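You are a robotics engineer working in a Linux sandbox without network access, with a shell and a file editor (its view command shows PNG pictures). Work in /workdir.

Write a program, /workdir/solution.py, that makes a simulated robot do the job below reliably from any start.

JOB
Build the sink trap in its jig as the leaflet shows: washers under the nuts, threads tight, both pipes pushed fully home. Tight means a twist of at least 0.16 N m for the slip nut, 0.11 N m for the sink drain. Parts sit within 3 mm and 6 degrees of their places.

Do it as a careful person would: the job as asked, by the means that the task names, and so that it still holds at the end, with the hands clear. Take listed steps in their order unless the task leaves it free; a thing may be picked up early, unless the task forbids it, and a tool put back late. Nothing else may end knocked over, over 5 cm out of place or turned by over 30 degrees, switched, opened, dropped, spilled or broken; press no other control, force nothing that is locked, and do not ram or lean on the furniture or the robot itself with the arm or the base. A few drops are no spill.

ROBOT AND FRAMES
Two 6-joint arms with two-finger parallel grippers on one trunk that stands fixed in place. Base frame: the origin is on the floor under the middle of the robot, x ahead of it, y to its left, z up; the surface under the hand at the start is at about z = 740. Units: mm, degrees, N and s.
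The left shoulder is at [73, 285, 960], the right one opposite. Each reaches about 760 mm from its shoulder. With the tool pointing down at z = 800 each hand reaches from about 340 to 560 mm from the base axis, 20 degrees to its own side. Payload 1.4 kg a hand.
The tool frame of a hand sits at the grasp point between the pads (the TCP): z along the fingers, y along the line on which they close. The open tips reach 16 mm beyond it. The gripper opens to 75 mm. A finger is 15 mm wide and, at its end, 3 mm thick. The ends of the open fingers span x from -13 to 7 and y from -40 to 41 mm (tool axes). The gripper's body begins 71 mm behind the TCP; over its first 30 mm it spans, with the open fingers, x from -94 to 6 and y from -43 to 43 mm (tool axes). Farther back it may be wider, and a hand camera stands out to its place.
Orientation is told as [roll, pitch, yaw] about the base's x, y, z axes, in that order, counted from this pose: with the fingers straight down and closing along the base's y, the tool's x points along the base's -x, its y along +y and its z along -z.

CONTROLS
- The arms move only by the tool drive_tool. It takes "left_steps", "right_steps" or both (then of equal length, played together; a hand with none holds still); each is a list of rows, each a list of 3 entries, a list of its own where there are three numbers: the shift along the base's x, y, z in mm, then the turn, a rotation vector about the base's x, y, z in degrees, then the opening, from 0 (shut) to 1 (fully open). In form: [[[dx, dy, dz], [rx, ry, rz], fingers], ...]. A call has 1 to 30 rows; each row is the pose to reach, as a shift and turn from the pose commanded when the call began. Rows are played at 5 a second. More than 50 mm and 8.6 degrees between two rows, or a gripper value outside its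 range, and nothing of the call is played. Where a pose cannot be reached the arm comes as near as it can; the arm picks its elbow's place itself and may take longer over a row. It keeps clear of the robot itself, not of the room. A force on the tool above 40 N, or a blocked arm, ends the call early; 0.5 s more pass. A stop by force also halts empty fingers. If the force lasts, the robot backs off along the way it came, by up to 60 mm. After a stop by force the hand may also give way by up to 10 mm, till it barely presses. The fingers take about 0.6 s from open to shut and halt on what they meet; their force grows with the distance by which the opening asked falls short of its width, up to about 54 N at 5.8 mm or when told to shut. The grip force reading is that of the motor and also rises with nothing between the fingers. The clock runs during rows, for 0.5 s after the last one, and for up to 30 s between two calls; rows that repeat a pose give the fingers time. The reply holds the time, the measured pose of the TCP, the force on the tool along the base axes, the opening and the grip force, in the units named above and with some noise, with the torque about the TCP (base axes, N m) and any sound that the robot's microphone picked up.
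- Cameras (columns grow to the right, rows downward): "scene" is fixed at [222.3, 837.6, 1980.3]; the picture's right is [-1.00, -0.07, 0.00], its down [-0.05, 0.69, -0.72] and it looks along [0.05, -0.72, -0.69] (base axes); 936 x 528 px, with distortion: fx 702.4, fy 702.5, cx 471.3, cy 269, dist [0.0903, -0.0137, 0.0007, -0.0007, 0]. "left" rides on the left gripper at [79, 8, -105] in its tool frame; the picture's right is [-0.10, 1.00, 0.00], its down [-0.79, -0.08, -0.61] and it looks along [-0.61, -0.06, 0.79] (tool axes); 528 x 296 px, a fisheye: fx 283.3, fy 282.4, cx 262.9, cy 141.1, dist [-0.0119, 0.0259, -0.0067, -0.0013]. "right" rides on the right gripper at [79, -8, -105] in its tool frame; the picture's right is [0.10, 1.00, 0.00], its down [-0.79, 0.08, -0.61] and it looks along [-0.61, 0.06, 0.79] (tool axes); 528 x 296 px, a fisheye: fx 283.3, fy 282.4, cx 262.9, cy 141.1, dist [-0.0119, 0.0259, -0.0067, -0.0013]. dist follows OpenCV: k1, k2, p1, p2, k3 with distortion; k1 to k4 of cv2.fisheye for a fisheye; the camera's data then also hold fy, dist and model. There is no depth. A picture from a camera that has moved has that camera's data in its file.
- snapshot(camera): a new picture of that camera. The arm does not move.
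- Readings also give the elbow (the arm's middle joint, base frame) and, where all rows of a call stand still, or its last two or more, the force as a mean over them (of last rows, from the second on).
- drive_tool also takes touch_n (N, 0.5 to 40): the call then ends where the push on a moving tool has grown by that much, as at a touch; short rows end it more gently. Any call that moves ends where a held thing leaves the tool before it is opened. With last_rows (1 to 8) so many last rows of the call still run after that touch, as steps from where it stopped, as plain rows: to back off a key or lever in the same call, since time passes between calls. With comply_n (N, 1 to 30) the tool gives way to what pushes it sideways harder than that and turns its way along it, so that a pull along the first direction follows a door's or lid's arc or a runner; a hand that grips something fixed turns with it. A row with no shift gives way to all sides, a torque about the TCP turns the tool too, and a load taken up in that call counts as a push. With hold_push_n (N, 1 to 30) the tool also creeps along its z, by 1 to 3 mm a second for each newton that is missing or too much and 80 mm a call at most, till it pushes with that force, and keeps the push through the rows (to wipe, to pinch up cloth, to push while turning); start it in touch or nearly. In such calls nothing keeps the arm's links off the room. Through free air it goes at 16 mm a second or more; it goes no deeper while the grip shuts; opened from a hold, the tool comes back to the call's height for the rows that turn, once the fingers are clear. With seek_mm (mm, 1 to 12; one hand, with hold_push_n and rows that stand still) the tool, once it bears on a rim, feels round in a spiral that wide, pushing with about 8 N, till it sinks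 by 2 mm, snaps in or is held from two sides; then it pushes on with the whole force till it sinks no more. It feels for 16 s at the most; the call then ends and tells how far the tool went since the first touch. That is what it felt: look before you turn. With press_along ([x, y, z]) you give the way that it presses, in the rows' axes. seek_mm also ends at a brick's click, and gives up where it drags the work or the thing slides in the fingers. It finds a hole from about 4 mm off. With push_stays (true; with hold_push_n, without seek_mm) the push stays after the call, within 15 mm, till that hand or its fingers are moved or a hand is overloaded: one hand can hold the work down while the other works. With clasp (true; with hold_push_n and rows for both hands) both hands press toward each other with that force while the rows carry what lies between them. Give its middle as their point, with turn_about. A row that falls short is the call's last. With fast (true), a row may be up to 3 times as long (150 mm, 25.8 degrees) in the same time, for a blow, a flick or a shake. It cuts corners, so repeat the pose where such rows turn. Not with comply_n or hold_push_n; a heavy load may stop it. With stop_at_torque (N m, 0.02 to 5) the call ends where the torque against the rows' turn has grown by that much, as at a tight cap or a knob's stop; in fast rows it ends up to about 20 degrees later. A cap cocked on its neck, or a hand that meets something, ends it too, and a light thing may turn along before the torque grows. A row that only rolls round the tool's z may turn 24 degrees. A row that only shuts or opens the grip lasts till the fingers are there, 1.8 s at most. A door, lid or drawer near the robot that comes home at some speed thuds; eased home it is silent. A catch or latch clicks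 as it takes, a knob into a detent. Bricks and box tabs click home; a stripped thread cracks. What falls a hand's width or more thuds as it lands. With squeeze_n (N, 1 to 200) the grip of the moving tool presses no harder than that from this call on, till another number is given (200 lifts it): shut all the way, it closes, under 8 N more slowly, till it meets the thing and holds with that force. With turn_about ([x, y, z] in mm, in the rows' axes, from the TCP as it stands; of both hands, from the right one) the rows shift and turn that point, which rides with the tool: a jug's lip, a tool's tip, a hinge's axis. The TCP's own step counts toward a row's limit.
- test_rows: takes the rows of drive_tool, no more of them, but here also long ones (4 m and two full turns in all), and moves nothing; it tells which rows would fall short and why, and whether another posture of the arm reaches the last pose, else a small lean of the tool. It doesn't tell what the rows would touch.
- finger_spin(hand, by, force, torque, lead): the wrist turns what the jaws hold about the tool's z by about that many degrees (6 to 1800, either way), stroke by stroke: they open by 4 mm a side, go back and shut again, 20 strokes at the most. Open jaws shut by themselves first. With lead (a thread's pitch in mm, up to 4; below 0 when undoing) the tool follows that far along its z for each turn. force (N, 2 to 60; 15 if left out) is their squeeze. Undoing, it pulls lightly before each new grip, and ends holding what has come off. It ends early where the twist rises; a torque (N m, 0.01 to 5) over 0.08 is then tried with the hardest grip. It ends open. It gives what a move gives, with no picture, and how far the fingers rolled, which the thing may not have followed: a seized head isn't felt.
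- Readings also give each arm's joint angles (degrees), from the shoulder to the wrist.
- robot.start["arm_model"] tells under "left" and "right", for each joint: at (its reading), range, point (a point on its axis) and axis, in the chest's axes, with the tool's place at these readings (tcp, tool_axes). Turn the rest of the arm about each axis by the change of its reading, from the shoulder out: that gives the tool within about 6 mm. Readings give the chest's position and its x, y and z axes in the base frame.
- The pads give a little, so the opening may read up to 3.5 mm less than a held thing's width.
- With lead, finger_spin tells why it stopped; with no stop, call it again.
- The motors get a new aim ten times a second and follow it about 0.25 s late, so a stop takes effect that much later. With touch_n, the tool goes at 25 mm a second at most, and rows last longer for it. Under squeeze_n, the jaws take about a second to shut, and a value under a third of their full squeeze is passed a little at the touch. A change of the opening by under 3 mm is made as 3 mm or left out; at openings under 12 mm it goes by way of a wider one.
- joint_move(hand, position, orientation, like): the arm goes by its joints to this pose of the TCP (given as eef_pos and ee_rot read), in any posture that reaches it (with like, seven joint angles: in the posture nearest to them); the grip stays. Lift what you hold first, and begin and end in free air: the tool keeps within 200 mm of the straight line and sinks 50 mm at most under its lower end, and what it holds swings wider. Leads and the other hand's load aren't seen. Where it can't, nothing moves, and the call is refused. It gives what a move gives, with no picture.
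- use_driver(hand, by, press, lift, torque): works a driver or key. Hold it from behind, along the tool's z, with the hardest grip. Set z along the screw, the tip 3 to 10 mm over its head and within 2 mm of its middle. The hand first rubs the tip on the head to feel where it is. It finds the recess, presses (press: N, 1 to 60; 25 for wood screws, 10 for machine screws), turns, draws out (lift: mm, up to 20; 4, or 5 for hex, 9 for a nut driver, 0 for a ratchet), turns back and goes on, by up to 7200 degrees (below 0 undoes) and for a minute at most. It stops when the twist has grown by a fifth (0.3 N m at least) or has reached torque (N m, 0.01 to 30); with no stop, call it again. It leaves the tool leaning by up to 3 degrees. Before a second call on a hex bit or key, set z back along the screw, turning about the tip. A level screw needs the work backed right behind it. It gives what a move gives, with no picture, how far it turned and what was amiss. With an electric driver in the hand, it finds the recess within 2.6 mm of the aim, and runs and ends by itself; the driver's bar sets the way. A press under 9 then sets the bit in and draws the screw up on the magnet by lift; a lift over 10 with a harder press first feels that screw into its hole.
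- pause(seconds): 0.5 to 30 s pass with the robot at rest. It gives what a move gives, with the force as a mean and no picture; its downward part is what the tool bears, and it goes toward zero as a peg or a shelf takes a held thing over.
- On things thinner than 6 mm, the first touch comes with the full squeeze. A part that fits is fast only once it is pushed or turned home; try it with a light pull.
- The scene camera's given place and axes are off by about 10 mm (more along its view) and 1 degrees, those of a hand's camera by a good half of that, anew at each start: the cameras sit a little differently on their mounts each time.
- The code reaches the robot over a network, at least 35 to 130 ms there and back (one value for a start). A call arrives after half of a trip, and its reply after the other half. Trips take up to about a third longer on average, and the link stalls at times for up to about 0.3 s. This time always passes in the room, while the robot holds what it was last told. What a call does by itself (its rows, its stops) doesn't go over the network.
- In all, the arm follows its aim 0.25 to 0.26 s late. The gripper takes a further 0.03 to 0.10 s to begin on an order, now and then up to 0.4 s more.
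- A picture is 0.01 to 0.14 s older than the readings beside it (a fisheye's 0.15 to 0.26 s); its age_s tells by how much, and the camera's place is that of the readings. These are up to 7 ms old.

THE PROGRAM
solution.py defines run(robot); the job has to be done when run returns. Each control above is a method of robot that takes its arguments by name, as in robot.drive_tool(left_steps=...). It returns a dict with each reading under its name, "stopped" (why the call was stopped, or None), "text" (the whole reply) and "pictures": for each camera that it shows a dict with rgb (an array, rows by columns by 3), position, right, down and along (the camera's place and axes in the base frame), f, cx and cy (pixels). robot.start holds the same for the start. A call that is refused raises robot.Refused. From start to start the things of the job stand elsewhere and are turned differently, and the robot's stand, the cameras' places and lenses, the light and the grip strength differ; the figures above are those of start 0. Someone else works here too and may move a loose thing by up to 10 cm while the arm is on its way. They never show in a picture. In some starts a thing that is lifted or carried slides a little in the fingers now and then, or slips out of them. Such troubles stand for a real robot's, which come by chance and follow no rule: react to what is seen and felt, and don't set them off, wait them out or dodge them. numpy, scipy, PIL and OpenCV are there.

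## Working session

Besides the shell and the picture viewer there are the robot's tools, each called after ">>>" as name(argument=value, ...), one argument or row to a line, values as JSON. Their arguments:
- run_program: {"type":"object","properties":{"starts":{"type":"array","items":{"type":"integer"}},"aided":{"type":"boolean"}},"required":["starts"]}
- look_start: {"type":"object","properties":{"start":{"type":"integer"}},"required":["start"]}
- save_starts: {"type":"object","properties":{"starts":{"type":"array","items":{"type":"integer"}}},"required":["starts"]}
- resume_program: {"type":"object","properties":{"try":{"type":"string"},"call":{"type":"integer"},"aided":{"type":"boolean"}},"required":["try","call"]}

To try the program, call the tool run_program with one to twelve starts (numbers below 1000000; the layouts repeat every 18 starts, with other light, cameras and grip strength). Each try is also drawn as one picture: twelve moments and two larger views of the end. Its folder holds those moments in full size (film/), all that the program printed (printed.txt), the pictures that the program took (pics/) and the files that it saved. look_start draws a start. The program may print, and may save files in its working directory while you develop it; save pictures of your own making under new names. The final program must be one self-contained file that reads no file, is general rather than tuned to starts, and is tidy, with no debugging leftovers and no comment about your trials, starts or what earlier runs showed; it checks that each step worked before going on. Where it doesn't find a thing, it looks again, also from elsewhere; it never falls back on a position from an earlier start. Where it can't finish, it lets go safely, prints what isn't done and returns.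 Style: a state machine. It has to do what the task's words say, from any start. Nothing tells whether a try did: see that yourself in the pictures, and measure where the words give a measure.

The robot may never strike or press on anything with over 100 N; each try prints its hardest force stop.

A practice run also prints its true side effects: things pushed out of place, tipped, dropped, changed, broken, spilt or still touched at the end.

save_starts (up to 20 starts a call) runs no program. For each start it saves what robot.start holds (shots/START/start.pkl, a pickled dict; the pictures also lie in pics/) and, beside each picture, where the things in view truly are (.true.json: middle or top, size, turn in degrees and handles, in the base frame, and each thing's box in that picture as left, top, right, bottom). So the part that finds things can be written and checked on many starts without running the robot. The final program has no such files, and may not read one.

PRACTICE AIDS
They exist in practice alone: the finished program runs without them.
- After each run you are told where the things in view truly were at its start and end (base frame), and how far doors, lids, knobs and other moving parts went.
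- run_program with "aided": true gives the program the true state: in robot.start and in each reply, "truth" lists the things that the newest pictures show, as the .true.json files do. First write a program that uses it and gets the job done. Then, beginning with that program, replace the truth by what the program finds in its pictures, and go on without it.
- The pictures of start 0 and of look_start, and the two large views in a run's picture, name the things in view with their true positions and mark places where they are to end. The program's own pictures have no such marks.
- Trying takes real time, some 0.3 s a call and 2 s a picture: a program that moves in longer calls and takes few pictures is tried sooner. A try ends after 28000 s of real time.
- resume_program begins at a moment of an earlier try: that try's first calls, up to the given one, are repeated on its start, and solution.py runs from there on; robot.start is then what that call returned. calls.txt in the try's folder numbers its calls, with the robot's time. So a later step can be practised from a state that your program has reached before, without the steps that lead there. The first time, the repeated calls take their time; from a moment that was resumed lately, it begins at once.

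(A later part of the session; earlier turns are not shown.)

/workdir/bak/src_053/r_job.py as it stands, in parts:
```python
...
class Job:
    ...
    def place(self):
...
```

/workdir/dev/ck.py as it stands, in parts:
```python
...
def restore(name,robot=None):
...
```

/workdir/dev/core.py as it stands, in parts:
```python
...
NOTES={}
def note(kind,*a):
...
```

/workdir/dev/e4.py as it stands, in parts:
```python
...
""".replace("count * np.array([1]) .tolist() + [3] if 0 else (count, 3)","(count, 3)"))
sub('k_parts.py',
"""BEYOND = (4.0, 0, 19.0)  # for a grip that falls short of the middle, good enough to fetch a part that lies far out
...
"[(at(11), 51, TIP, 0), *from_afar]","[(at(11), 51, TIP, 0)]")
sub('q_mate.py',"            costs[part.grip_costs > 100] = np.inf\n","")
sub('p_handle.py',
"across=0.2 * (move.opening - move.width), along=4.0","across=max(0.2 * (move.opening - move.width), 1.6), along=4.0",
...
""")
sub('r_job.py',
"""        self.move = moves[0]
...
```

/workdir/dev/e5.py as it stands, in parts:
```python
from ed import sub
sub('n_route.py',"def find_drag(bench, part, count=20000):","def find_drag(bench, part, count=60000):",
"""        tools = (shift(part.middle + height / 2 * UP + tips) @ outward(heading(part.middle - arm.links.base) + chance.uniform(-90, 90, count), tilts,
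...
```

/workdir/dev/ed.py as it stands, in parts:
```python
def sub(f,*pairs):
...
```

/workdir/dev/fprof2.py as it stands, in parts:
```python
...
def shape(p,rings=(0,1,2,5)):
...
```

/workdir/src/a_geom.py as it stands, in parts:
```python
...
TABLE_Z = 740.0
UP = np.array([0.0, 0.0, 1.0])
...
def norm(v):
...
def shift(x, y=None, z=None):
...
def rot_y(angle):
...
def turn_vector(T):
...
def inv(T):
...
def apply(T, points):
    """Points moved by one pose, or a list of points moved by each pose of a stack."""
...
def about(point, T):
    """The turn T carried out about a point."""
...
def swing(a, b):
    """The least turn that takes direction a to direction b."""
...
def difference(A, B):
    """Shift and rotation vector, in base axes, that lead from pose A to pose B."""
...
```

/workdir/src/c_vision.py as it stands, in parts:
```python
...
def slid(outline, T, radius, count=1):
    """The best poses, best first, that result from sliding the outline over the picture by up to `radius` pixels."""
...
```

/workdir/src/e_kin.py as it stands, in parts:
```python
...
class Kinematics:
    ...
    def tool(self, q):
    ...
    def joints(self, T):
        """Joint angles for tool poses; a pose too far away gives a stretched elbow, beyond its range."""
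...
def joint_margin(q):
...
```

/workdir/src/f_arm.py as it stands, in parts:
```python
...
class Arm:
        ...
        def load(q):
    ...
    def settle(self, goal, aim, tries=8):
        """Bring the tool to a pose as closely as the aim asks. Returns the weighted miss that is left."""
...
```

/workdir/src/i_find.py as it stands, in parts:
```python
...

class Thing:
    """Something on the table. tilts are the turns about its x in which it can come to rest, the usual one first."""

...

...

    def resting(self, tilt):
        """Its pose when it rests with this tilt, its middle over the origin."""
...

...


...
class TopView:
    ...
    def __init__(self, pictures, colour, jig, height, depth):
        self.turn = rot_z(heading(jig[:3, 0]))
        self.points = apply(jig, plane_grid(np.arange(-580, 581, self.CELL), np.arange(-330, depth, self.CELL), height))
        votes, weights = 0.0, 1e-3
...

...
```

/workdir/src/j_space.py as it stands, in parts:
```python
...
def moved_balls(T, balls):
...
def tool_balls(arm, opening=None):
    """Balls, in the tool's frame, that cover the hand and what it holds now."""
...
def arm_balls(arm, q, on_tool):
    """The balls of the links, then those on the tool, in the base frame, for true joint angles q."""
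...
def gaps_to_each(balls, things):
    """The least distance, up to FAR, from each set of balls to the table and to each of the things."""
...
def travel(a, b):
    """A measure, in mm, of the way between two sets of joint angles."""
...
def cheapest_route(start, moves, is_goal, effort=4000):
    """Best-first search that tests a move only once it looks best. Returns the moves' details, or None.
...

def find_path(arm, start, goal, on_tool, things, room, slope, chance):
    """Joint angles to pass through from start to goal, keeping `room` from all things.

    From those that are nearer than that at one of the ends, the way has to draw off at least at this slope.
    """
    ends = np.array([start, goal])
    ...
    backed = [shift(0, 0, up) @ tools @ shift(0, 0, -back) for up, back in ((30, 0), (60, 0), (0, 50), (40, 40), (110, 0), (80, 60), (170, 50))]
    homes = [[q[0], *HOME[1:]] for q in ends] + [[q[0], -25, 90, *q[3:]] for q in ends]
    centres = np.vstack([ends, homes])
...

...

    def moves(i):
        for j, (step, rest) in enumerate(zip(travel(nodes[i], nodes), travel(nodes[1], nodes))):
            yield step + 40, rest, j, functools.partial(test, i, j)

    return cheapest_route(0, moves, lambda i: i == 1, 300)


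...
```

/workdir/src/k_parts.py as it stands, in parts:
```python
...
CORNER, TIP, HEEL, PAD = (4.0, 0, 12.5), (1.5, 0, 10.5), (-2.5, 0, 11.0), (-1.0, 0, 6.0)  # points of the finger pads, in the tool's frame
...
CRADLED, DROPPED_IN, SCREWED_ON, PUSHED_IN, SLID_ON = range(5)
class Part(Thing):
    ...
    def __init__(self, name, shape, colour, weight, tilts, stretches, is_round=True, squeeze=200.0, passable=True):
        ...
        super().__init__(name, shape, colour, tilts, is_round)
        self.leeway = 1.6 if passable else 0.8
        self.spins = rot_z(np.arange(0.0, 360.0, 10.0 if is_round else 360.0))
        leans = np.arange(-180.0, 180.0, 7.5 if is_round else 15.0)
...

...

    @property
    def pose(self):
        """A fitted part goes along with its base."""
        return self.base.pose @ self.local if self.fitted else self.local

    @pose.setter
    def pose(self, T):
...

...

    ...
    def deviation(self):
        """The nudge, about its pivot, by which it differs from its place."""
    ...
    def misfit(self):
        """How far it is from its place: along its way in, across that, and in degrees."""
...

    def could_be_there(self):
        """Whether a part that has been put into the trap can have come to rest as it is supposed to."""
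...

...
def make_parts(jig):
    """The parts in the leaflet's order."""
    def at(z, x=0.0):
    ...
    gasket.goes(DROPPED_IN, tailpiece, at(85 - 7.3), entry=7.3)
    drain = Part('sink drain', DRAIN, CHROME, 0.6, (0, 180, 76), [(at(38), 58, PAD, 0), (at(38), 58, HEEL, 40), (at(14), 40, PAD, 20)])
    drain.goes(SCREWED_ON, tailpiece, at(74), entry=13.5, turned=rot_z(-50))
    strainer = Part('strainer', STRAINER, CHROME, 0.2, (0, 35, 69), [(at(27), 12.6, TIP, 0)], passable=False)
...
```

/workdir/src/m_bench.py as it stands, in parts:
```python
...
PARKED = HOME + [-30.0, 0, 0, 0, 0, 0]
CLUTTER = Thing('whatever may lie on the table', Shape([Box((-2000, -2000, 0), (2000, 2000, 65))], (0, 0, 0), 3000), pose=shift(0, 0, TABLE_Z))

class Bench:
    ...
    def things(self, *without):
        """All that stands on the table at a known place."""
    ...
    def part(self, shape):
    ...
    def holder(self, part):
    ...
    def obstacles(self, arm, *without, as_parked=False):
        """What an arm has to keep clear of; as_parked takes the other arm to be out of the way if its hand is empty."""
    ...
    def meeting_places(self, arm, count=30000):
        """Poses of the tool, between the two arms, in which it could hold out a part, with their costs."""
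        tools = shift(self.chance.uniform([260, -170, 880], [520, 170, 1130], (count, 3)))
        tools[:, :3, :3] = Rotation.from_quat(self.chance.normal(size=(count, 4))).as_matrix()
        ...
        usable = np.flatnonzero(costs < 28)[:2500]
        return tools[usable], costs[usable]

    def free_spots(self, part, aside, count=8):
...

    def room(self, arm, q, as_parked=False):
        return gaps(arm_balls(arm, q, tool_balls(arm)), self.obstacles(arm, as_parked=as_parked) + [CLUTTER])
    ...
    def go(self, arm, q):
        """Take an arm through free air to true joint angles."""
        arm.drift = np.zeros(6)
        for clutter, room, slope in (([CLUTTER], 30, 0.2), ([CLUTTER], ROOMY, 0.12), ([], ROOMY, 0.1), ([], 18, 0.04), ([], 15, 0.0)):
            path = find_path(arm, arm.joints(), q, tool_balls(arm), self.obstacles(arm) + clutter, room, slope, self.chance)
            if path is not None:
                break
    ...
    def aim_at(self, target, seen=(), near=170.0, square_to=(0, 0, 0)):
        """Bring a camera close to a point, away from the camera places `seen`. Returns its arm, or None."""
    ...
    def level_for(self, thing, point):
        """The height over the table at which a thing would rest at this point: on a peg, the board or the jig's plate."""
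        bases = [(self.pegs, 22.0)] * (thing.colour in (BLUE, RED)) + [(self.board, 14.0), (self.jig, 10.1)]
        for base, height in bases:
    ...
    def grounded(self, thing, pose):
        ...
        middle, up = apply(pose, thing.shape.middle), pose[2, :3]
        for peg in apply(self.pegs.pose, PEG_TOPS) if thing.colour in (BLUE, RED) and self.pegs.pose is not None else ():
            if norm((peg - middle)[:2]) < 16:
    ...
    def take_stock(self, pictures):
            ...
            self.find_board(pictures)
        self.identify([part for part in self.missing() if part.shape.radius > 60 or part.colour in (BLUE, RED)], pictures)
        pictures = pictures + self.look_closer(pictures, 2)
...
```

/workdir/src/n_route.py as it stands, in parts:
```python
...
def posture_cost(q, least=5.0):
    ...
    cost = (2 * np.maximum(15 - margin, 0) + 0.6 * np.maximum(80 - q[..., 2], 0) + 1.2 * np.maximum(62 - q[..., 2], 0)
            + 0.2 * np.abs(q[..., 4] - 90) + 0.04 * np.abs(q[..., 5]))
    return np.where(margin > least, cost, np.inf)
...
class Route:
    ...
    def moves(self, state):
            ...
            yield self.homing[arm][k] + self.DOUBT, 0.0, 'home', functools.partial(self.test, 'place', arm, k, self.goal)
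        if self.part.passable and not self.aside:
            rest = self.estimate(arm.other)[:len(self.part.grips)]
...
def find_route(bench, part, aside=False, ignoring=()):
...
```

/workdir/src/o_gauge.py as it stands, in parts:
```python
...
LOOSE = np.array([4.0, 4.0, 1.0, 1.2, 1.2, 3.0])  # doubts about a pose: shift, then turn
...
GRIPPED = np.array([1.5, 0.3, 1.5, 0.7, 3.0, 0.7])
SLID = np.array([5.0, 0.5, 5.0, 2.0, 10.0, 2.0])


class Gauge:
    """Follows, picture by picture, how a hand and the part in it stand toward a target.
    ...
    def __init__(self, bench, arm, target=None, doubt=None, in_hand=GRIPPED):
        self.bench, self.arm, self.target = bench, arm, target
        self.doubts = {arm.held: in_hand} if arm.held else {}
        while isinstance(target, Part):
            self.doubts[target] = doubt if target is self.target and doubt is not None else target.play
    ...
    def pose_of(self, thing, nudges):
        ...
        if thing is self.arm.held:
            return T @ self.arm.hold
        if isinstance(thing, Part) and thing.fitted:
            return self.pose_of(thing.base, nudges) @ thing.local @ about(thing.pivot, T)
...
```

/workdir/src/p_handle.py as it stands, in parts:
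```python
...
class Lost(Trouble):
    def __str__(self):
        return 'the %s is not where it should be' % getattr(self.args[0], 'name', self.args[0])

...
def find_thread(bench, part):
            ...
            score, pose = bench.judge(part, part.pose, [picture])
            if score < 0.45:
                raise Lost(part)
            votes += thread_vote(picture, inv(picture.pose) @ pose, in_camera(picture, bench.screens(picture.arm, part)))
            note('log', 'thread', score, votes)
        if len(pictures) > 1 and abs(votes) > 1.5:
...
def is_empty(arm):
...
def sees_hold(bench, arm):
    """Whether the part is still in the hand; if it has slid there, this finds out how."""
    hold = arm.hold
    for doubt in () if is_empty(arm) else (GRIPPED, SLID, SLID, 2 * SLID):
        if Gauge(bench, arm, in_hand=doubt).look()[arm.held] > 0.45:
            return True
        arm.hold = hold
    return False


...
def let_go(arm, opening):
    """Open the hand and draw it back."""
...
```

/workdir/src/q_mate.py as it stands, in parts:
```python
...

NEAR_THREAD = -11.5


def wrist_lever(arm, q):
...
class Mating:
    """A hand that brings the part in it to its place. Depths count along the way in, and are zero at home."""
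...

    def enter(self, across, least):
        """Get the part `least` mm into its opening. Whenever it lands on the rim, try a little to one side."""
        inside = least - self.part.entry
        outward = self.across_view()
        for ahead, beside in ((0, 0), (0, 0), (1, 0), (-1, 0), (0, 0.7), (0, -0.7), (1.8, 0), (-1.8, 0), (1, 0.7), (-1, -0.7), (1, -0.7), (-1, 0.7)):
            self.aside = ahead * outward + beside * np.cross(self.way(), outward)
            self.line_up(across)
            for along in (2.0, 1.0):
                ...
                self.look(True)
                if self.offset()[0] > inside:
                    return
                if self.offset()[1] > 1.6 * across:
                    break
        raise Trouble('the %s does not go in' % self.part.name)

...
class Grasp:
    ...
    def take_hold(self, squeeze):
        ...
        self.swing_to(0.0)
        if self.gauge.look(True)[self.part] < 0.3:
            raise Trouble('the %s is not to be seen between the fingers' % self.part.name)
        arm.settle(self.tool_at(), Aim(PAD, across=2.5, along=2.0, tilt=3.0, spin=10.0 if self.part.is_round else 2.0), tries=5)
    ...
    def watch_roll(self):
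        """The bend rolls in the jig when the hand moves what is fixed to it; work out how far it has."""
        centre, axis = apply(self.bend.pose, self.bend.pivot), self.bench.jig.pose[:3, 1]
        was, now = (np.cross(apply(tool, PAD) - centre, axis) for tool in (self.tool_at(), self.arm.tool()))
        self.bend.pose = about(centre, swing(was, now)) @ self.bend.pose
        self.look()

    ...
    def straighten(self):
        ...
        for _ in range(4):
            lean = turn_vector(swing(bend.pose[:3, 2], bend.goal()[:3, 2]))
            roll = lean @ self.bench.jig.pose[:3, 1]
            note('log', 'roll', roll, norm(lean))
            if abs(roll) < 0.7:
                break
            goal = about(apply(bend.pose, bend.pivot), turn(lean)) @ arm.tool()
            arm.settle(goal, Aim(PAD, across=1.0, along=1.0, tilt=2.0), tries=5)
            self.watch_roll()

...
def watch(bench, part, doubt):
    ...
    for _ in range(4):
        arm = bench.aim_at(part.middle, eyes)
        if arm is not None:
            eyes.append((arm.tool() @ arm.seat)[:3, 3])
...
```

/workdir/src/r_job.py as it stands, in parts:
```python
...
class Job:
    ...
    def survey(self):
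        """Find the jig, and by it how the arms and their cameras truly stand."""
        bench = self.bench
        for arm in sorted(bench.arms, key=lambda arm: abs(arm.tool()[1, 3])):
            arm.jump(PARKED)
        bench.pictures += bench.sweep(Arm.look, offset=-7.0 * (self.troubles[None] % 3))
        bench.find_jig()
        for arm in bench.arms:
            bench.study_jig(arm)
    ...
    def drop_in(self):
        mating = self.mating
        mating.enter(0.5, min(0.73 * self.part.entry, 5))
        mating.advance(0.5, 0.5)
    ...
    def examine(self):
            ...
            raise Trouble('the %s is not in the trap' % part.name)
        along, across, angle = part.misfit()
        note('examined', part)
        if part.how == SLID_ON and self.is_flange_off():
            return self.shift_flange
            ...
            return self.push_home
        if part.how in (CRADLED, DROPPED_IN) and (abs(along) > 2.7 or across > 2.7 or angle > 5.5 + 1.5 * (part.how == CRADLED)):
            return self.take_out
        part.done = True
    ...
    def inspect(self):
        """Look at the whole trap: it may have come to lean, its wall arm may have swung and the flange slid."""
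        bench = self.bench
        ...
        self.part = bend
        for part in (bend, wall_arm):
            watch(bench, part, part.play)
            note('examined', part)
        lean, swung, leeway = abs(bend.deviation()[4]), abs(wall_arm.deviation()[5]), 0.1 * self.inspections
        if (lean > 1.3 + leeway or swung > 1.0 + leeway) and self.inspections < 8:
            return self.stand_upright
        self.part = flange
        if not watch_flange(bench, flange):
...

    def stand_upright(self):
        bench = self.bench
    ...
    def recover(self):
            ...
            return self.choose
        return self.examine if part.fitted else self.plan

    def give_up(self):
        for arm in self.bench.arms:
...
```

```bash
cd /workdir/dev; cat ed.py; cat > e1.py <<'E'
from ed import *
# rings: come out again if the rim has turned them in the fingers
sub('q_mate.py','''    def enter(self, across, least):
        """Get the part `least` mm into its opening. Whenever it lands on the rim, try a little to one side."""
        inside = least - self.part.entry
        outward = self.across_view()
        for ahead, beside in ((0, 0), (0, 0), (1, 0), (-1, 0), (0, 0.7), (0, -0.7), (1.8, 0), (-1.8, 0), (1, 0.7), (-1, -0.7), (1, -0.7), (-1, 0.7)):
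            self.aside = ahead * outward + beside * np.cross(self.way(), outward)
''','''    def enter(self, across, least, askew=90.0):
        """Get the part `least` mm into its opening. Whenever the rim stops it or turns it askew, try a little to one side."""
        inside, outward = least - self.part.entry, self.across_view()
        for attempt, (ahead, beside) in enumerate(PROBES):
            self.aside = ahead * outward + beside * np.cross(self.way(), outward)
''','''                if self.offset()[0] > inside:
                    return
                if self.offset()[1] > 1.6 * across:
                    break
''','''                depth, off, tilt = self.offset()
                if depth > inside and tilt < askew + 0.25 * attempt:
                    return
                if depth > inside or off > 1.6 * across:
                    break
''','''NEAR_THREAD = -11.5
''','''NEAR_THREAD = -11.5
PROBES = ((0, 0), (0, 0), (1, 0), (-1, 0), (0, 0.7), (0, -0.7), (1.8, 0), (-1.8, 0), (1, 0.7), (-1, -0.7), (1, -0.7), (-1, 0.7))
''','''        if self.gauge.look(True)[self.part] < 0.3:
''','''        if self.gauge.look(True)[self.part] < 0.3 and self.part in self.gauge.in_view:
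''','''        """The bend rolls in the jig when the hand moves what is fixed to it; work out how far it has."""
        centre, axis = apply(self.bend.pose, self.bend.pivot), self.bench.jig.pose[:3, 1]
        was, now = (np.cross(apply(tool, PAD) - centre, axis) for tool in (self.tool_at(), self.arm.tool()))
        self.bend.pose = about(centre, swing(was, now)) @ self.bend.pose
''','''        """The bend rolls in the jig when the hand moves what is fixed to it; work out how far it has."""
        centre, axis = apply(self.bend.pose, self.bend.pivot), self.bench.jig.pose[:3, 1]
        levers = [apply(tool, PAD) - centre for tool in (self.tool_at(), self.arm.tool())]
        self.bend.pose = about(centre, swing(*(levers if self.part.is_round else np.cross(levers, axis)))) @ self.bend.pose
''','''            lean = turn_vector(swing(bend.pose[:3, 2], bend.goal()[:3, 2]))
            roll = lean @ self.bench.jig.pose[:3, 1]
            note('log', 'roll', roll, norm(lean))
            if abs(roll) < 0.7:
                break
            goal = about(apply(bend.pose, bend.pivot), turn(lean)) @ arm.tool()
            arm.settle(goal, Aim(PAD, across=1.0, along=1.0, tilt=2.0), tries=5)
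''','''            righting = self.bench.righting()
            note('log', 'roll', righting @ self.bench.jig.pose[:3, :2])
            if norm(righting if self.part.is_round else righting @ self.bench.jig.pose[:3, 1]) < 0.6:
                break
            goal = about(apply(bend.pose, bend.pivot), turn(righting)) @ arm.tool()
            arm.settle(goal, Aim(PAD, across=0.8, along=1.0, tilt=2.0), tries=5)
''','''        arm = bench.aim_at(part.middle, eyes)
''','''        arm = bench.aim_at(part.middle, eyes, max(170.0, 2.7 * part.shape.radius))
''')
sub('o_gauge.py','''        self.doubts = {arm.held: in_hand} if arm.held else {}
''','''        self.doubts = {arm.held: np.maximum(in_hand, arm.held.is_soft * SQUASHED)} if arm.held else {}
''','''SLID = np.array([5.0, 0.5, 5.0, 2.0, 10.0, 2.0])
''','''SQUASHED = np.array([0.0, 0.5, 0.0, 2.5, 0.0, 2.5])
SLID = np.array([5.0, 0.5, 5.0, 2.0, 10.0, 2.0])
''','''            return T @ self.arm.hold
''','''            return about(np.array(TIP), T) @ self.arm.hold
''')
sub('k_parts.py','''        self.leeway = 1.6 if passable else 0.8
''','''        self.leeway, self.is_soft = 1.6 if passable else 0.8, colour in (BLUE, RED)
''','''[(at(38), 58, PAD, 0), (at(38), 58, HEEL, 40), (at(14), 40, PAD, 20)])''','''
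                 [(at(38), 58, PAD, 0), (at(38), 58, CORNER, 15), (at(38), 58, HEEL, 40), (at(14), 40, PAD, 20)])''','''(0, 180, 76), 
''','''(0, 180, 76),
''')
sub('p_handle.py','''getattr(self.args[0], 'name', self.args[0])''','''self.args[0].name''','''    hold = arm.hold
    for doubt in () if is_empty(arm) else (GRIPPED, SLID, SLID, 2 * SLID):
        if Gauge(bench, arm, in_hand=doubt).look()[arm.held] > 0.45:
            return True
        arm.hold = hold
    return False
''','''    hold, best = arm.hold, (0.4, arm.hold)
    for doubt in () if is_empty(arm) else (GRIPPED, SLID, SLID, 2 * SLID):
        arm.hold = hold
        support = Gauge(bench, arm, in_hand=doubt).look()[arm.held]
        if support > best[0] + 0.05:
            best = support, arm.hold
        if support > 0.66:
            break
    support, arm.hold = best
    return support > 0.45
''','''    if score < 0.45:
        raise Lost(part)
    part.pose = pose
    reach_in''','''    if score > 0.45:
        part.pose = pose
    elif score < 0.15 or Gauge(bench, arm, part, LOOSE).look()[part] < 0.55:
        raise Lost(part)
    reach_in''')
sub('n_route.py','''            + 0.2 * np.abs(q[..., 4] - 90)''','''            + 4 * np.maximum(44 - q[..., 2], 0) + 0.2 * np.abs(q[..., 4] - 90)''','''        if self.part.passable and not self.aside:''','''        if (self.part.passable or self.slack > 4) and not self.aside:''')
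sub('i_find.py','''np.arange(-580, 581, self.CELL), np.arange(-330, depth, self.CELL)''','''np.arange(-TABLE_END, TABLE_END, self.CELL), np.arange(-TABLE_FRONT, depth, self.CELL)''','''class Thing:''','''TABLE_END, TABLE_FRONT = 594.0, 336.0  # how far the table reaches from the jig: to either side, and toward the robot


class Thing:''')
sub('j_space.py','''def find_path(arm, start, goal, on_tool, things, room, slope, chance):
    """Joint angles to pass through from start to goal, keeping `room` from all things.

    From those that are nearer than that at one of the ends, the way has to draw off at least at this slope.
    """''','''def find_path(arm, start, goal, on_tool, things, room, slope, chance, peril=None):
    """Joint angles to pass through from start to goal, keeping `room` from all things.

    From those that are nearer than that at one of the ends, the way has to draw off at least at this slope.
    With peril(joint angles), the way is to be low in that as well as short.
    """''','''    homes = [[q[0]''','''    if peril:
        between = arm.links.tool(np.linspace(start, goal, 8))
        lowest = np.min(moved_balls(between, on_tool) @ [0, 0, 1, -1.0], -1)
        backed += [shift(np.outer(TABLE_Z + height - lowest, UP)) @ between for height in (100, 125, 160, 220)]
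    homes = [[q[0]''','''        for j, (step, rest) in enumerate(zip(travel(nodes[i], nodes), travel(nodes[1], nodes))):
            yield step + 40, rest, j, functools.partial(test, i, j)

    return cheapest_route(0, moves, lambda i: i == 1, 300)''','''        weights = 0.3 + peril(np.linspace(nodes[i], nodes, 5)).mean(0) if peril else 1.0
        for j, (step, rest) in enumerate(zip(weights * travel(nodes[i], nodes), travel(nodes[1], nodes))):
            yield step + 40, rest, j, functools.partial(test, i, j)

    return cheapest_route(0, moves, lambda i: i == 1, 700 if peril else 300)''')
sub('m_bench.py','''        tools = shift(self.chance.uniform([260, -170, 880], [520, 170, 1130], (count, 3)))''','''        tools = shift(self.chance.uniform([280, -200, 860], [540, 200, 1100], (count, 3)))''','''        return tools[usable], costs[usable]
''','''        return tools[usable], costs[usable] + 10 * (self.peril(tools[usable, :3, 3]) - 1)
''','''    def room(self, arm, q''','''    def peril(self, points):
        """How bad it would be to drop something at these points: the higher, and the nearer the table's edge, the worse."""
        x, y, height = np.moveaxis(apply(inv(self.jig.pose), points), -1, 0)
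        return np.abs(height) / 150 * (1 + np.maximum(220 - np.minimum(TABLE_END - np.abs(x), TABLE_FRONT + y), 0) / 60)

    def righting(self):
        """The turn that would stand the trap upright, with the wall arm a trifle high since the flange hangs low on it."""
        bend = self.parts[0]
        return turn_vector(swing(bend.pose[:3, 2], (bend.goal() @ rot_y(-0.25))[:3, 2]))

    def room(self, arm, q''','''        arm.drift = np.zeros(6)
''','''        def peril(Q):
            return self.peril(apply(arm.links.tool(Q) @ arm.hold, [arm.held.shape.middle])[..., 0, :])

        arm.drift = np.zeros(6)
''','''room, slope, self.chance)
''','''room, slope, self.chance,
                             arm.held and peril)
''','''thing.colour in (BLUE, RED)) + [''','''thing.colour in (BLUE, RED)) + [''')
sub('r_job.py','''min(0.73 * self.part.entry, 5))''','''min(0.73 * self.part.entry, 5), askew=4.0)''',
'''        if part.how in (CRADLED, DROPPED_IN) and (abs(along) > 2.7 or across > 2.7 or angle > 5.5 + 1.5 * (part.how == CRADLED)):
''','''        if part.how in (CRADLED, DROPPED_IN) and not part.sits_right():
''','''        along, across, angle = part.misfit()
        note('examined', part)
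''','''        note('examined', part)
''','''        """Look at the whole trap: it may have come to lean, its wall arm may have swung and the flange slid."""''',
'''        """Look at the whole trap: its wall arm may have swung, it may have come to lean, and the flange may have slid."""''',
'''        for part in (bend, wall_arm):
''','''        for part in (wall_arm, bend):
''','''        lean, swung, leeway = abs(bend.deviation()[4]), abs(wall_arm.deviation()[5]), 0.1 * self.inspections
        if (lean > 1.3 + leeway or swung > 1.0 + leeway) and self.inspections < 8:
            return self.stand_upright
''','''        if self.inspections < 7 and abs(wall_arm.deviation()[5]) > 1.2 + 0.3 * self.inspections:
            return self.swing_back
        if self.inspections < 7 and norm(bench.righting()) > 0.65 + 0.12 * self.inspections:
            return self.stand_upright
''','''        bench = self.bench
        grasp = take_grasp(bench, bench.part(DRAIN if self.troubles[self.part] % 2 else WALL_ARM), 20.0)
        if not grasp.part.is_round:
            grasp.align()
        grasp.straighten()
''','''        grasp = take_grasp(self.bench, self.bench.part(DRAIN), 20.0)
        grasp.straighten()
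''','''    def stand_upright(self):''','''    def swing_back(self):
        grasp = take_grasp(self.bench, self.bench.part(WALL_ARM), 40.0)
        grasp.align()
        grasp.let_go()
        return self.inspect

    def stand_upright(self):''','''        return self.examine if part.fitted else self.plan

    def give_up''','''        if bench.holder(part) and self.troubles[part] % 3 == 2:  # put it down, to begin again with a fresh grip
            self.aside = True
        return self.examine if part.fitted else self.plan

    def give_up''')
sub('k_parts.py','''    def could_be_there(self):''','''    def sits_right(self):
        """Whether a part that has only been set down is in its place. Chrome shows its height better than its tilt."""
        along, across, angle = self.misfit()
        if self.colour == CHROME:
            return abs(along) < 3.0 and across < 5.5 and (along > -1.5 or angle < 5.5)
        return abs(along) < 2.7 and across < 2.7 and angle < (7.0 if self.how == CRADLED else 5.5)

    def could_be_there(self):''')
E
python e1.py; grep -n "def blend\|def apply\|^def norm\|^norm\|norm =" -A3 ../src/a_geom.py | head -30
```

```text
def sub(f,*pairs):
    p='/workdir/src/'+f if '/' not in f else f; s=open(p).read()
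    for a,b in zip(pairs[::2],pairs[1::2]):
        assert s.count(a)==1,(f,s.count(a),a[:70])
        s=s.replace(a,b)
    open(p,'w').write(s)
30:def norm(v):
31-    return float(np.linalg.norm(v))
32-
33-
--
112:def apply(T, points):
113-    """Points moved by one pose, or a list of points moved by each pose of a stack."""
114-    return np.asarray(points, float) @ T[..., :3, :3].swapaxes(-1, -2) + (T[:3, 3] if T.ndim == 2 else T[..., None, :3, 3])
115-
--
141:def blend(A, B, share):
142-    return displaced(A, difference(A, B) * share)
143-
144-
```

```bash
cd /workdir/dev; cat > t_path.py <<'E'
from ck import *
np.set_printoptions(suppress=True,precision=1,linewidth=200)
NOTES.clear(); rows=[]
for f in sorted(glob.glob('/workdir/runs/066_start4[5-9]/ck_*_bring.pkl')+glob.glob('/workdir/runs/066_start4[5-9]/ck_*_handle.pkl')+glob.glob('/workdir/runs/066_start54/ck_*_bring.pkl')):
    job,st=restore(f); b=job.bench; m=job.move
    if st=='handle' and m.kind not in('pass','put'): continue
    for p in b.parts: p.is_soft=p.colour in (BLUE,RED)
    a=b.holder(job.part)
    if a is None: continue
    o=a.other
    if o.held is None: o.q=PARKED.copy(); o.command=PARKED.copy()
    q=a.links.joints(Mating(b,job.part,m).tool_at(-job.part.run) if st=='bring' else m.tool if m.kind=='pass' else shift(LIFT*UP)@m.tool)
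    def peril(Q): return b.peril(apply(a.links.tool(Q)@a.hold,[a.held.shape.middle])[...,0,:])
    out=[]
    for pl in (None,peril):
        t=time.time()
        for k,(clutter,room,slope) in enumerate((([CLUTTER],30,0.2),([CLUTTER],ROOMY,0.12),([],ROOMY,0.1),([],18,0.04),([],15,0.0))):
            path=find_path(a,a.joints(),q,tool_balls(a),b.obstacles(a)+clutter,room,slope,b.chance,pl)
            if path is not None: break
        if path is None: out+=[9,0,0,0,0,0]; continue
        P=[a.joints()]+path; Q=np.vstack([np.linspace(u,v,int(travel(u,v)/10)+2) for u,v in zip(P,P[1:])])
        h=apply(a.links.tool(Q)@a.hold,[a.held.shape.middle])[:,0,2]-740
        out+=[k,len(path),len(Q)*10,h.max(),peril(Q).sum()/10,time.time()-t]
    rows.append(out)
rows=np.array(rows); print(len(rows)); print('level legs length maxh peril time'); print(rows.mean(0).reshape(2,-1)); print(np.percentile(rows,90,0).reshape(2,-1)); print(rows.max(0).reshape(2,-1)); print((rows[:,6]>rows[:,0]).sum(),(rows[:,6]<rows[:,0]).sum())
E
python t_path.py
```

```text
91
level legs length maxh peril time
[[  0.1   2.4 853.2 289.7  16.2   0.2]
 [  0.1   3.  838.1 259.7  12.7   0.5]]
[[   0.     3.  1430.   408.2   31.     0.5]
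 [   0.     4.  1360.   372.2   26.8    1. ]]
[[   3.     4.  2000.   655.8  123.5    1.7]
 [   4.     6.  2160.   707.4   62.6    3.4]]
2 2
```

```bash
cd /workdir/dev; sed -i 's/^    rows.append(out)/    rows.append(out)\n    if out[9]>330 or out[10]>25: print(f[-34:],job.part.name,m.kind,np.array(out),"ends",h[0].round(),h[-1].round(),a.joints().round(),q.round())/' t_path.py; python t_path.py | cut -c1-260 | head -20
```

```text
uns/066_start45/ck_1106_handle.pkl wall flange pass [   0.     2.  2000.   655.8  123.5    0.3    0.     4.  1090.   348.3   14.3    0.3] ends 34.0 348.0 [ 6. 47. 83. 44. 90.  1.] [ 44.  13. 129. -68.  82.  31.]
runs/066_start45/ck_1126_bring.pkl wall flange place [  0.    2.  910.  347.8  16.6   0.1   0.    2.  900.  347.8  15.8   0.2] ends 348.0 162.0 [ 7.  8. 91. 53. 43. 53.] [-38.  50.  74.  47.  30.  38.]
runs/066_start45/ck_1243_bring.pkl sink drain place [   0.     2.  1090.   614.1   28.3    0.2    0.     2.  1090.   614.1   28.3    0.4] ends 49.0 237.0 [ 24.  -4. 151.  21.  62. -63.] [11. 20. 79. 49. 82. -6.]
runs/066_start45/ck_626_handle.pkl slip nut put [   0.     3.  1300.   575.5   25.     0.1    0.     4.  1300.   405.7   15.6    0.4] ends 34.0 40.0 [24. 65. 60.  8. 95.  4.] [ 35.  16. 149. -29.  72. -18.]
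runs/066_start46/ck_1517_bring.pkl strainer place [   0.     3.   900.   397.4   16.9    0.1    0.     2.  1120.   434.6   22.1    0.4] ends 47.0 260.0 [-24.  21. 129.  -9.  89.  -1.] [13. 20. 78. 43. 87.  1.]
runs/066_start46/ck_841_handle.pkl wall arm put [   0.     3.  1620.   331.6   39.3    0.2    0.     5.  1830.   247.6   26.3    2.9] ends 40.0 46.0 [-46.  58.  72.   8.  69. -23.] [ 51.  26. 134. -26.  95.   4.]
/runs/066_start46/ck_890_bring.pkl wall arm place [   0.     2.  1020.   297.9   25.     0.1    0.     4.  1360.   318.    29.3    1. ] ends 284.0 199.0 [ 63. -17. 147. -26.  77. -94.] [  8.  19.  93.  37.  94. -86.]
runs/066_start46/ck_970_handle.pkl wall flange pass [   0.     2.  1300.   369.2   38.2    0.1    0.     5.  1490.   369.2   30.9    0.4] ends 34.0 369.0 [11. 46. 86. 49. 90.  2.] [ 47. -49. 141.   5.  92. -20.]
/runs/066_start46/ck_991_bring.pkl wall flange place [   0.     3.  1430.   374.9   33.8    0.3    0.     3.  1330.   374.9   31.3    0.8] ends 375.0 169.0 [ 41.   7. 135. -66.  53.  97.] [-35.  47.  83.  23.  27.  50.]
uns/066_start47/ck_1322_handle.pkl wall arm pass [   0.     2.  1240.   389.8   30.5    0.1    0.     4.  1260.   389.8   26.5    1.7] ends 43.0 390.0 [-44.  57.  71.  22.  56. -45.] [28. -5. 98. 54. 55. 73.]
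runs/066_start47/ck_891_handle.pkl tailpiece put [   0.     2.   860.   442.5   30.2    0.1    0.     2.  1140.   707.4   31.1    0.2] ends 42.0 46.0 [ 62.  42.  91.  46.  87. -73.] [ 50.  23. 123.  33.  89. -39.]
uns/066_start48/ck_1067_handle.pkl strainer put [   2.     3.  1710.   398.7   29.2    1.3    1.     4.  1810.   352.3   29.5    1.9] ends 40.0 47.0 [ 17.  62.  56.  29.  72. -27.] [ 50.  12. 139.  -1.  68. -34.]
runs/066_start48/ck_137_handle.pkl trap bend pass [  0.    2.  680.  333.1  10.1   0.1   0.    3.  680.  333.1   9.5   0.3] ends 47.0 333.0 [13. 42. 89. 37. 93. 13.] [ 17. -14. 100.  69.  82.  57.]
/runs/066_start48/ck_161_bring.pkl trap bend place [  0.    2.  870.  332.1  14.1   0.1   0.    3.  840.  332.1  12.    0.3] ends 332.0 156.0 [ 56.   9. 132. -62.  88. -54.] [28. 33. 76. 41. 90. -2.]
runs/066_start48/ck_760_handle.pkl wall flange pass [   0.     2.  1260.   374.1   34.1    0.2    0.     3.  1150.   374.1   23.6    0.4] ends 37.0 374.0 [ 23.  16. 135.  29.  90. -12.] [ 34. -15. 152. -68.  65.  18.]
/runs/066_start48/ck_780_bring.pkl wall flange place [  0.    2.  880.  374.8  17.6   0.1   0.    4.  940.  374.8  18.    0.2] ends 375.0 159.0 [24.  6. 94. 38. 35. 55.] [-16.  49.  85.  47.  23.  57.]
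/runs/066_start48/ck_898_bring.pkl sink drain place [   0.     2.  1190.   595.6   29.8    0.1    0.     4.  1640.   567.5   33.8    0.8] ends 46.0 237.0 [-10.  27. 124. -17.  91.  -1.] [ 38.  32.  67.  39. 105.  10.]
runs/066_start54/ck_1060_bring.pkl sink drain place [   0.     3.  1070.   267.7   23.4    0.1    0.     5.  1370.   292.4   26.3    0.6] ends 44.0 238.0 [28. 46. 80. 32. 89. -2.] [-30.  -1. 101.  58.  87.   3.]
/runs/066_start54/ck_291_bring.pkl trap bend place [   0.     2.  1320.   236.9   31.     0.2    0.     5.  1350.   236.9   27.4    0.5] ends 237.0 156.0 [42. 25. 79. 32. 89. 66.] [-61.  21. 102.  71.  64.  60.]
/runs/066_start54/ck_799_bring.pkl wall arm place [   0.     3.  1490.   335.4   39.4    0.6    0.     3.  1470.   230.5   26.8    0.4] ends 182.0 200.0 [ 49.  31. 126. -69.  92.  -9.] [-38.  -7. 115.  58.  93. -79.]
```

```bash
cd /workdir/dev; cat > t1.py <<'E'
from ck import *
np.set_printoptions(suppress=True,precision=0,linewidth=200)
NOTES.clear()
for f in ('45/ck_1243_bring','47/ck_891_handle','48/ck_898_bring'):
    job,st=restore('/workdir/runs/066_start%s.pkl'%f); b=job.bench; m=job.move; a=b.holder(job.part); o=a.other; o.q=PARKED.copy(); o.command=PARKED.copy()
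    q=a.links.joints(Mating(b,job.part,m).tool_at(-job.part.run) if st=='bring' else shift(LIFT*UP)@m.tool)
    on=tool_balls(a); things=b.obstacles(a)+[CLUTTER]; names=['table']+[t.name.split()[-1] for t in things]
    between=a.links.tool(np.linspace(a.joints(),q,8)); lowest=np.min(moved_balls(between,on)@[0,0,1,-1.],-1)
    print(f,a.joints(),q,between[0,:3,3],between[-1,:3,3])
    for h in (100,160,220):
        Q=a.links.joints(shift(np.outer(TABLE_Z+h-lowest,UP))@between); G=gaps_to_each(arm_balls(a,Q,on),things)
        print(h,' '.join('m%d/%s%d'%(mm,names[g.argmin()][:5],g.min()) for mm,g in zip(joint_margin(Q),G.T)))
E
python t1.py
```

```text
Traceback (most recent call last):
  File "/workdir/dev/t1.py", line 6, in <module>
    q=a.links.joints(Mating(b,job.part,m).tool_at(-job.part.run) if st=='bring' else shift(LIFT*UP)@m.tool)
                     ~~~~~~^^^^^^^^^^^^^^
  File "/workdir/src/q_mate.py", line 21, in __init__
    self.gauge, self.near = Gauge(bench, self.arm, part.base), False
                            ~~~~~^^^^^^^^^^^^^^^^^^^^^^^^^^^^
  File "/workdir/src/o_gauge.py", line 22, in __init__
    self.doubts = {arm.held: np.maximum(in_hand, arm.held.is_soft * SQUASHED)} if arm.held else {}
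                                                 ^^^^^^^^^^^^^^^^
AttributeError: 'Part' object has no attribute 'is_soft'
```

```bash
cd /workdir/dev; cat > e1.py <<'E'
from ed import *
sub('k_parts.py','''        self.leeway, self.is_soft = 1.6 if passable else 0.8, colour in (BLUE, RED)
''','''        self.leeway = 1.6 if passable else 0.8
''')
sub('i_find.py','''    def resting(self, tilt):''','''    @property
    def is_soft(self):
        return self.colour in (BLUE, RED)

    def resting(self, tilt):''')
sub('m_bench.py','''(thing.colour in (BLUE, RED)) + [''','''thing.is_soft + [''','''if thing.colour in (BLUE, RED) and self.pegs''','''if thing.is_soft and self.pegs''','''or part.colour in (BLUE, RED)]''','''or part.is_soft]''')
E
python e1.py; sed -i '/p.is_soft=/d' t_path.py; python t1.py
```

```text
45/ck_1243_bring [ 24.  -4. 151.  21.  62. -63.] [11. 20. 79. 49. 82. -6.] [ 244. -174.  813.] [ 500. -196. 1001.]
100 m34/trunk30 m41/table35 m48/table35 m54/table34 m58/tailp27 m60/tailp1 m62/nut-4 m64/nut-3
160 m30/table40 m35/table40 m39/table40 m42/table40 m44/table40 m46/tailp17 m49/tailp-2 m51/gaske-2
220 m16/table40 m21/table40 m25/table40 m28/table40 m30/table40 m33/gaske33 m35/gaske17 m37/gaske19
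47/ck_891_handle [ 62.  42.  91.  46.  87. -73.] [ 50.  23. 123.  33.  89. -39.] [277. -42. 787.] [262.  99. 792.]
100 m27/trunk31 m29/table35 m31/table34 m33/table35 m35/table35 m36/table35 m38/table35 m39/table34
160 m15/table40 m17/table40 m19/table40 m21/table40 m22/table40 m23/table40 m25/table40 m26/table40
220 m1/table40 m3/table40 m5/table40 m7/table40 m9/table40 m10/table40 m11/table40 m12/table40
48/ck_898_bring [-10.  27. 124. -17.  91.  -1.] [ 38.  32.  67.  39. 105.  10.] [502. 378. 807.] [504.   0. 999.]
100 m56/table35 m63/table34 m69/table34 m75/table35 m72/table34 m69/gaske33 m66/gaske-12 m66/nut-4
160 m64/table40 m71/table40 m69/table40 m67/table40 m64/table40 m60/table40 m58/gaske1 m57/gaske-1
220 m60/table40 m58/table40 m56/table40 m54/table40 m52/table40 m47/table40 m45/gaske26 m44/gaske18
```

```bash
cd /workdir/dev; python - <<'E'
from ed import *
sub('m_bench.py','Box((-2000, -2000, 0), (2000, 2000, 65))','Box((-2000, -2000, -700), (2000, 2000, 65))')
E
sed -i 's/out\[9\]>330 or out\[10\]>25/out[9]>max(h[0],h[-1])+110/' t_path.py; python t_path.py | cut -c1-230 | tail -22
```

```text
runs/066_start45/ck_1038_bring.pkl wall arm place [   0.     3.  1350.   508.2   31.     0.9    0.     4.  1220.   327.9   18.     2.2] ends 162.0 201.0 [ 47.  23. 137. -49.  51. -98.] [  7.  27.  76.  63.  93. -85.]
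runs/066_start45/ck_398_handle.pkl tailpiece put [   0.     2.  1480.   325.8   35.7    0.2    1.     3.  1360.   293.2   24.6    0.8] ends 59.0 46.0 [  7.  20. 137.  -9.  95.  99.] [46. 44. 88. 47. 90.  1.]
runs/066_start45/ck_995_handle.pkl wall arm put [   0.     4.  1670.   259.4   23.2    0.6    0.     3.  1630.   251.    22.2    3.4] ends 42.0 46.0 [-49.  56.  76.   8.  67. -26.] [ 49.  43. 102. -10.  94.   3.]
runs/066_start46/ck_841_handle.pkl wall arm put [   0.     3.  1620.   331.6   39.3    0.3    0.     4.  1750.   247.6   26.     3.1] ends 40.0 46.0 [-46.  58.  72.   8.  69. -23.] [ 51.  26. 134. -26.  95.   4.]
runs/066_start47/ck_891_handle.pkl tailpiece put [  0.    2.  490.  158.2   9.    0.    0.    3.  940.  219.7  15.6   0.2] ends 42.0 46.0 [ 62.  42.  91.  46.  87. -73.] [ 50.  23. 123.  33.  89. -39.]
uns/066_start48/ck_1067_handle.pkl strainer put [   2.     3.  1710.   398.7   29.2    1.3    0.     4.  2220.   254.4   25.7    0.6] ends 40.0 47.0 [ 17.  62.  56.  29.  72. -27.] [ 50.  12. 139.  -1.  68. -34.]
91
level legs length maxh peril time
[[  0.1   2.2 814.8 275.2  13.8   0.1]
 [  0.1   2.9 794.  238.5  11.    0.4]]
[[   0.     3.  1340.   374.8   29.2    0.3]
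 [   0.     4.  1350.   332.1   23.6    0.9]]
[[   3.     4.  1850.   575.5   87.9    1.7]
 [   3.     6.  2220.   389.8   62.6    3.4]]
2 2
```

```bash
cd /workdir/dev; cat t_mock.py; cat > t1.py <<'E'
from ck import *
np.set_printoptions(suppress=True,precision=0,linewidth=200)
NOTES.clear()
def fresh(f):
    job,st=restore(f); b=job.bench
    for o,n in zip(b.parts,make_parts(b.jig)):
        for k in ('grips','widths','grip_costs'): setattr(o,k,getattr(n,k))
    return job,b
if __name__=='__main__':
  job,b=fresh('/workdir/runs/066_start46/ck_1099_plan.pkl'); print(' | '.join(map(desc,find_route(b,job.part))))
  for f in sorted(glob.glob('/workdir/runs/066_start4[578]/ck_*_handle.pkl')+glob.glob('/workdir/runs/066_start54/ck_*_handle.pkl')):
    job,st=restore(f)
    if job.move.kind=='pass':
        old=job.move.tool[:3,3]; job,b=fresh(f); t=time.time(); r=find_route(b,job.part,job.aside)
        print(f[-24:-11],job.part.name,old,'%.1f'%b.peril(old),'->',r and r[0].tool[:3,3],r and '%.1f'%b.peril(r[0].tool[:3,3]),r and ' | '.join(map(desc,r)),'%.0fs'%(time.time()-t),flush=True)
E
python t1.py
```

```text
"""dry run against an ideal robot without pictures, to catch slips of the pen"""
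from plan0 import *
import inspect as ins, core
class Ideal:
    class Refused(Exception): pass
    def __init__(s):
        s.start=Mock.start; s.t=0; s.strokes=0
    def attach(s,job): s.job=job; s.q={a.name:a.q.copy() for a in job.bench.arms}; s.w={'left':75,'right':75}; s.k={a.name:a.links for a in job.bench.arms}; s.true={n:q.copy() for n,q in s.q.items()}
    def reply(s):
        r=dict(stopped=None,time=s.t); names=[f.function for f in ins.stack(0)]
        for n,q in s.true.items():
            T=s.k[n].tool(q); r[n+'_eef_pos']=T[:3,3]; r[n+'_ee_rot']=Rotation.from_matrix((T@TOOL_DOWN)[:3,:3]).as_euler('xyz',degrees=True)
            r[n+'_joint angles']=np.insert(q,2,0); r[n+'_gripper_width']=s.w[n]; r[n+'_contact_force']=[0,0,0]; r[n+'_grip_force']=0
            r[n+'_torque']=[0,0,.4*('turn' in names and s.strokes>2)]
        if 'push' in names: r['heard']='snap'
        if 'turn' in names and 'grip' in names: s.strokes+=.5
        if 'let_go' in names: s.strokes=0
        return r
    def joint_move(s,hand,position,orientation,like): s.q[hand]=np.delete(like,2); s.true[hand]=s.q[hand].copy(); return s.reply()
    def drive_tool(s,squeeze_n=None,**k):
        (key,rows),=k.items(); n=key[:-6]; assert len(rows)<=30; T0=s.k[n].tool(s.q[n]); prev=np.zeros(6); arm=next(a for a in s.job.bench.arms if a.name==n)
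        fr={f.function:f.frame for f in ins.stack(0)}
        for d,r,f in rows:
            x=np.array(d+r); assert norm(x[:3]-prev[:3])<50 and norm(difference(displaced(T0,prev),displaced(T0,x))[3:])<8.6; prev=x
            s.q[n]=s.k[n].joints(displaced(T0,x)); s.t+=.2; c=s.q[n]-arm.balance(s.q[n]); b=arm.band(c)
            if 'push' not in fr and 'shake' not in fr: s.true[n]=np.clip(s.true[n],c-b,c+b)
        if 'shake' in fr: s.true[n]=arm.readings_for(arm.links.joints(fr['shake'].f_locals['goals'][-1]))
        if f>0: s.w[n]=75*f
        elif 'close_on' in fr: s.w[n]=fr['close_on'].f_locals['move'].width-1
        elif 'take_hold' in fr: s.w[n]=fr['take_hold'].f_locals['self'].width-1
        s.t+=.5
        return s.reply()
def look(g,touched=False):
    g.support={t:.9 for t in g.watched()}; g.in_view={t:100 for t in g.support}; p=g.target
    if isinstance(p,Part) and p.fitted and 'let_go' in [f.function for f in ins.stack(0)]+['let_go']*(p.how!=SCREWED_ON and p.how!=PUSHED_IN): p.local=likeness(p,p.place,p.local)
    return g.support
Gauge.look=look; Bench.look=lambda s,a:None; Bench.judge=lambda s,t,g,*a,**k:(.9,g); Job.look_for_thread=lambda s:(setattr(s,'thread_known',True),s.plan)[1]
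core.watch_flange=lambda b,f:(setattr(f,"local",f.place),True)[1]
NOTES['spotted']=lambda *a:None; NOTES['state']=lambda j,s:log('STATE',s.__name__,j.part.name if j.part else '')
for s in sys.argv[1:]:
    job=load(s); robot=Ideal(); robot.attach(job); R[0]=Proxy(robot); open('log.txt','w')
    for a in job.bench.arms: a.robot=R[0]
    t=time.time(); job.run(job.foresee); print(s,'sim %.0f cpu %.0f'%(robot.t,time.time()-t),R[0].n); os.system('grep TROUBLE log.txt')
pick r z45 t60 j3=55 o17 | place r z45 t61 j3=117 o17
art45/ck_1019 wall arm [371. 109. 920.] 1.6 -> [373.  94. 942.] 1.8 pass>r z75 | place r z75 t18 j3=86 o22 1s
art45/ck_1106 wall flange [ 397.  -93. 1089.] 2.3 -> [399. -27. 986.] 1.6 pass>r z3 | place r z3 t61 j3=92 o17 2s
tart45/ck_428 trap bend [409. 154. 938.] 1.4 -> [394. -48. 897.] 1.0 pass>r z97 | place r z97 t30 j3=100 o22 1s
art47/ck_1322 wall arm [ 297.  -30. 1107.] 7.0 -> [ 421. -181.  900.] 1.1 pass>l z75 | place l z75 t90 j3=63 o8 1s
tart47/ck_253 trap bend [ 306.   74. 1000.] 4.8 -> [445.  74. 909.] 1.1 pass>r z97 | place r z97 t30 j3=96 o22 1s
tart48/ck_137 trap bend [ 303.  162. 1069.] 5.5 -> [398.  67. 951.] 1.4 pass>r z97 | place r z97 t30 j3=86 o22 1s
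tart48/ck_642 wall arm [316. -49. 992.] 3.8 -> [ 393. -164.  950.] 1.4 pass>l z75 | place l z75 t76 j3=109 o22 2s
tart48/ck_760 wall flange [ 333.   18. 1115.] 5.0 -> [389.  50. 925.] 1.3 pass>r z3 | place r z3 t79 j3=142 o17 3s
tart54/ck_265 trap bend [378. 158. 988.] 10.5 -> [ 536. -184.  871.] 0.9 pass>r z97 | place r z97 t30 j3=109 o22 1s
tart54/ck_749 wall arm [ 455.   62. 1078.] 9.7 -> [ 508. -178.  907.] 1.1 pass>l z44 | pass>r z75 | place r z75 t2 j3=109 o22 2s
tart54/ck_773 wall arm [432. 154. 998.] 9.8 -> [ 465. -147.  913.] 1.8 pass>r z75 | place r z75 t17 j3=107 o22 1s
tart54/ck_882 wall flange [ 275. -124. 1114.] 9.7 -> [388. -58. 758.] 0.4 put r z14 t44 j3=135 o17 | pick l z14 t22 j3=86 o17 | pass>r z3 | place r z3 t47 j3=109 o17 4s
tart54/ck_902 wall flange [ 283.  109. 1102.] 16.3 -> [ 502. -121.  930.] 1.9 pass>r z3 | place r z3 t22 j3=116 o17 0s
```

```bash
cd /workdir/dev; cat > t2.py <<'E'
from ck import *
np.set_printoptions(suppress=True,precision=1,linewidth=200)
NOTES.clear()
for d,n in (('066_start47',908),('066_start47',1021),('066_start47',1124),('066_start47',1405),('065_start44',1011),('066_start52',787),('066_start55',446),('066_start45',268)):
    d='/workdir/runs/'+d; ck=max((int(f.split('ck_')[1].split('_')[0]),f) for f in glob.glob(d+'/ck_*_handle.pkl') if int(f.split('ck_')[1].split('_')[0])<n)[1]
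    job,_=restore(ck); b=job.bench; a=job.move.arm; pic,poses=pickle.load(open(f'{d}/g/{n}.pkl','rb')); pic.arm=a
    a.q=pic.q; a.command=pic.q+pic.lead; a.opening=pic.opening; a.drift=np.zeros(6); b.look=lambda arm:pic; p=job.part; T=p.pose
    g=Gauge(b,a,p,LOOSE); s=g.look()[p]; print(d[-11:],n,p.name,round(s,2),g.in_view.get(p),difference(T,p.pose),a.drift)
E
python t2.py; python t_mock.py 15 9 2>&1 | tail
```

```text
066_start47 908 tailpiece 0.79 168 [-3.2  4.3  0.3 -0.   0.   0.6] [-0.1  0.2  0.1  0.3  0.4 -0. ]
066_start47 1021 tailpiece 0.77 193 [-2.2  3.3  0.4 -0.  -0.   0.1] [-0.1  0.2  0.2  0.3  0.3 -0. ]
066_start47 1124 tailpiece 0.83 167 [-3.7  0.7  0.6  0.1  0.   0.2] [-0.1  0.2  0.1  0.3  0.3 -0. ]
066_start47 1405 wall arm 0.55 148 [ 1.1 -3.5 -0.6 -0.6  0.1 -2.9] [ 0.1  0.2  0.1  0.3 -0.1 -0. ]
065_start44 1011 wall flange 0.43 91 [-0.8 -0.  -0.  -0.3  0.3 -0.1] [-0.  -0.  -0.  -0.1  0.  -0.1]
066_start52 787 wall arm 0.44 161 [  1.5 -22.3  -0.    0.4   0.3  -0.2] [ 0.4 -0.2  0.1  0.8 -1.1  0.3]
066_start55 446 slip nut 0.0 205 [-0.  0.  0.  0.  0.  0.] [-0.  0.  0.  0.  0. -0.]
066_start45 268 sink drain 0.13 215 [-0.6  1.6 -0.  -0.1  0.  -0. ] [-0.   0.   0.   0.   0.1 -0. ]
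The trap is built.
15 sim 1026 cpu 36 544
The trap is built.
9 sim 1105 cpu 48 586
```

```bash
cd /workdir/dev; python - <<'E'
from ed import *
sub('p_handle.py','.look()[part] < 0.55:','.look()[part] < 0.62:')
E
cd ..; cp -r src bak/src_067; cat solution.py
```

```text
import sys; sys.path.insert(0,'/workdir/dev')
from ck import *
def run(robot): drive(robot,until=lambda j,s:R[0].last.get('time',0)>3600)
```

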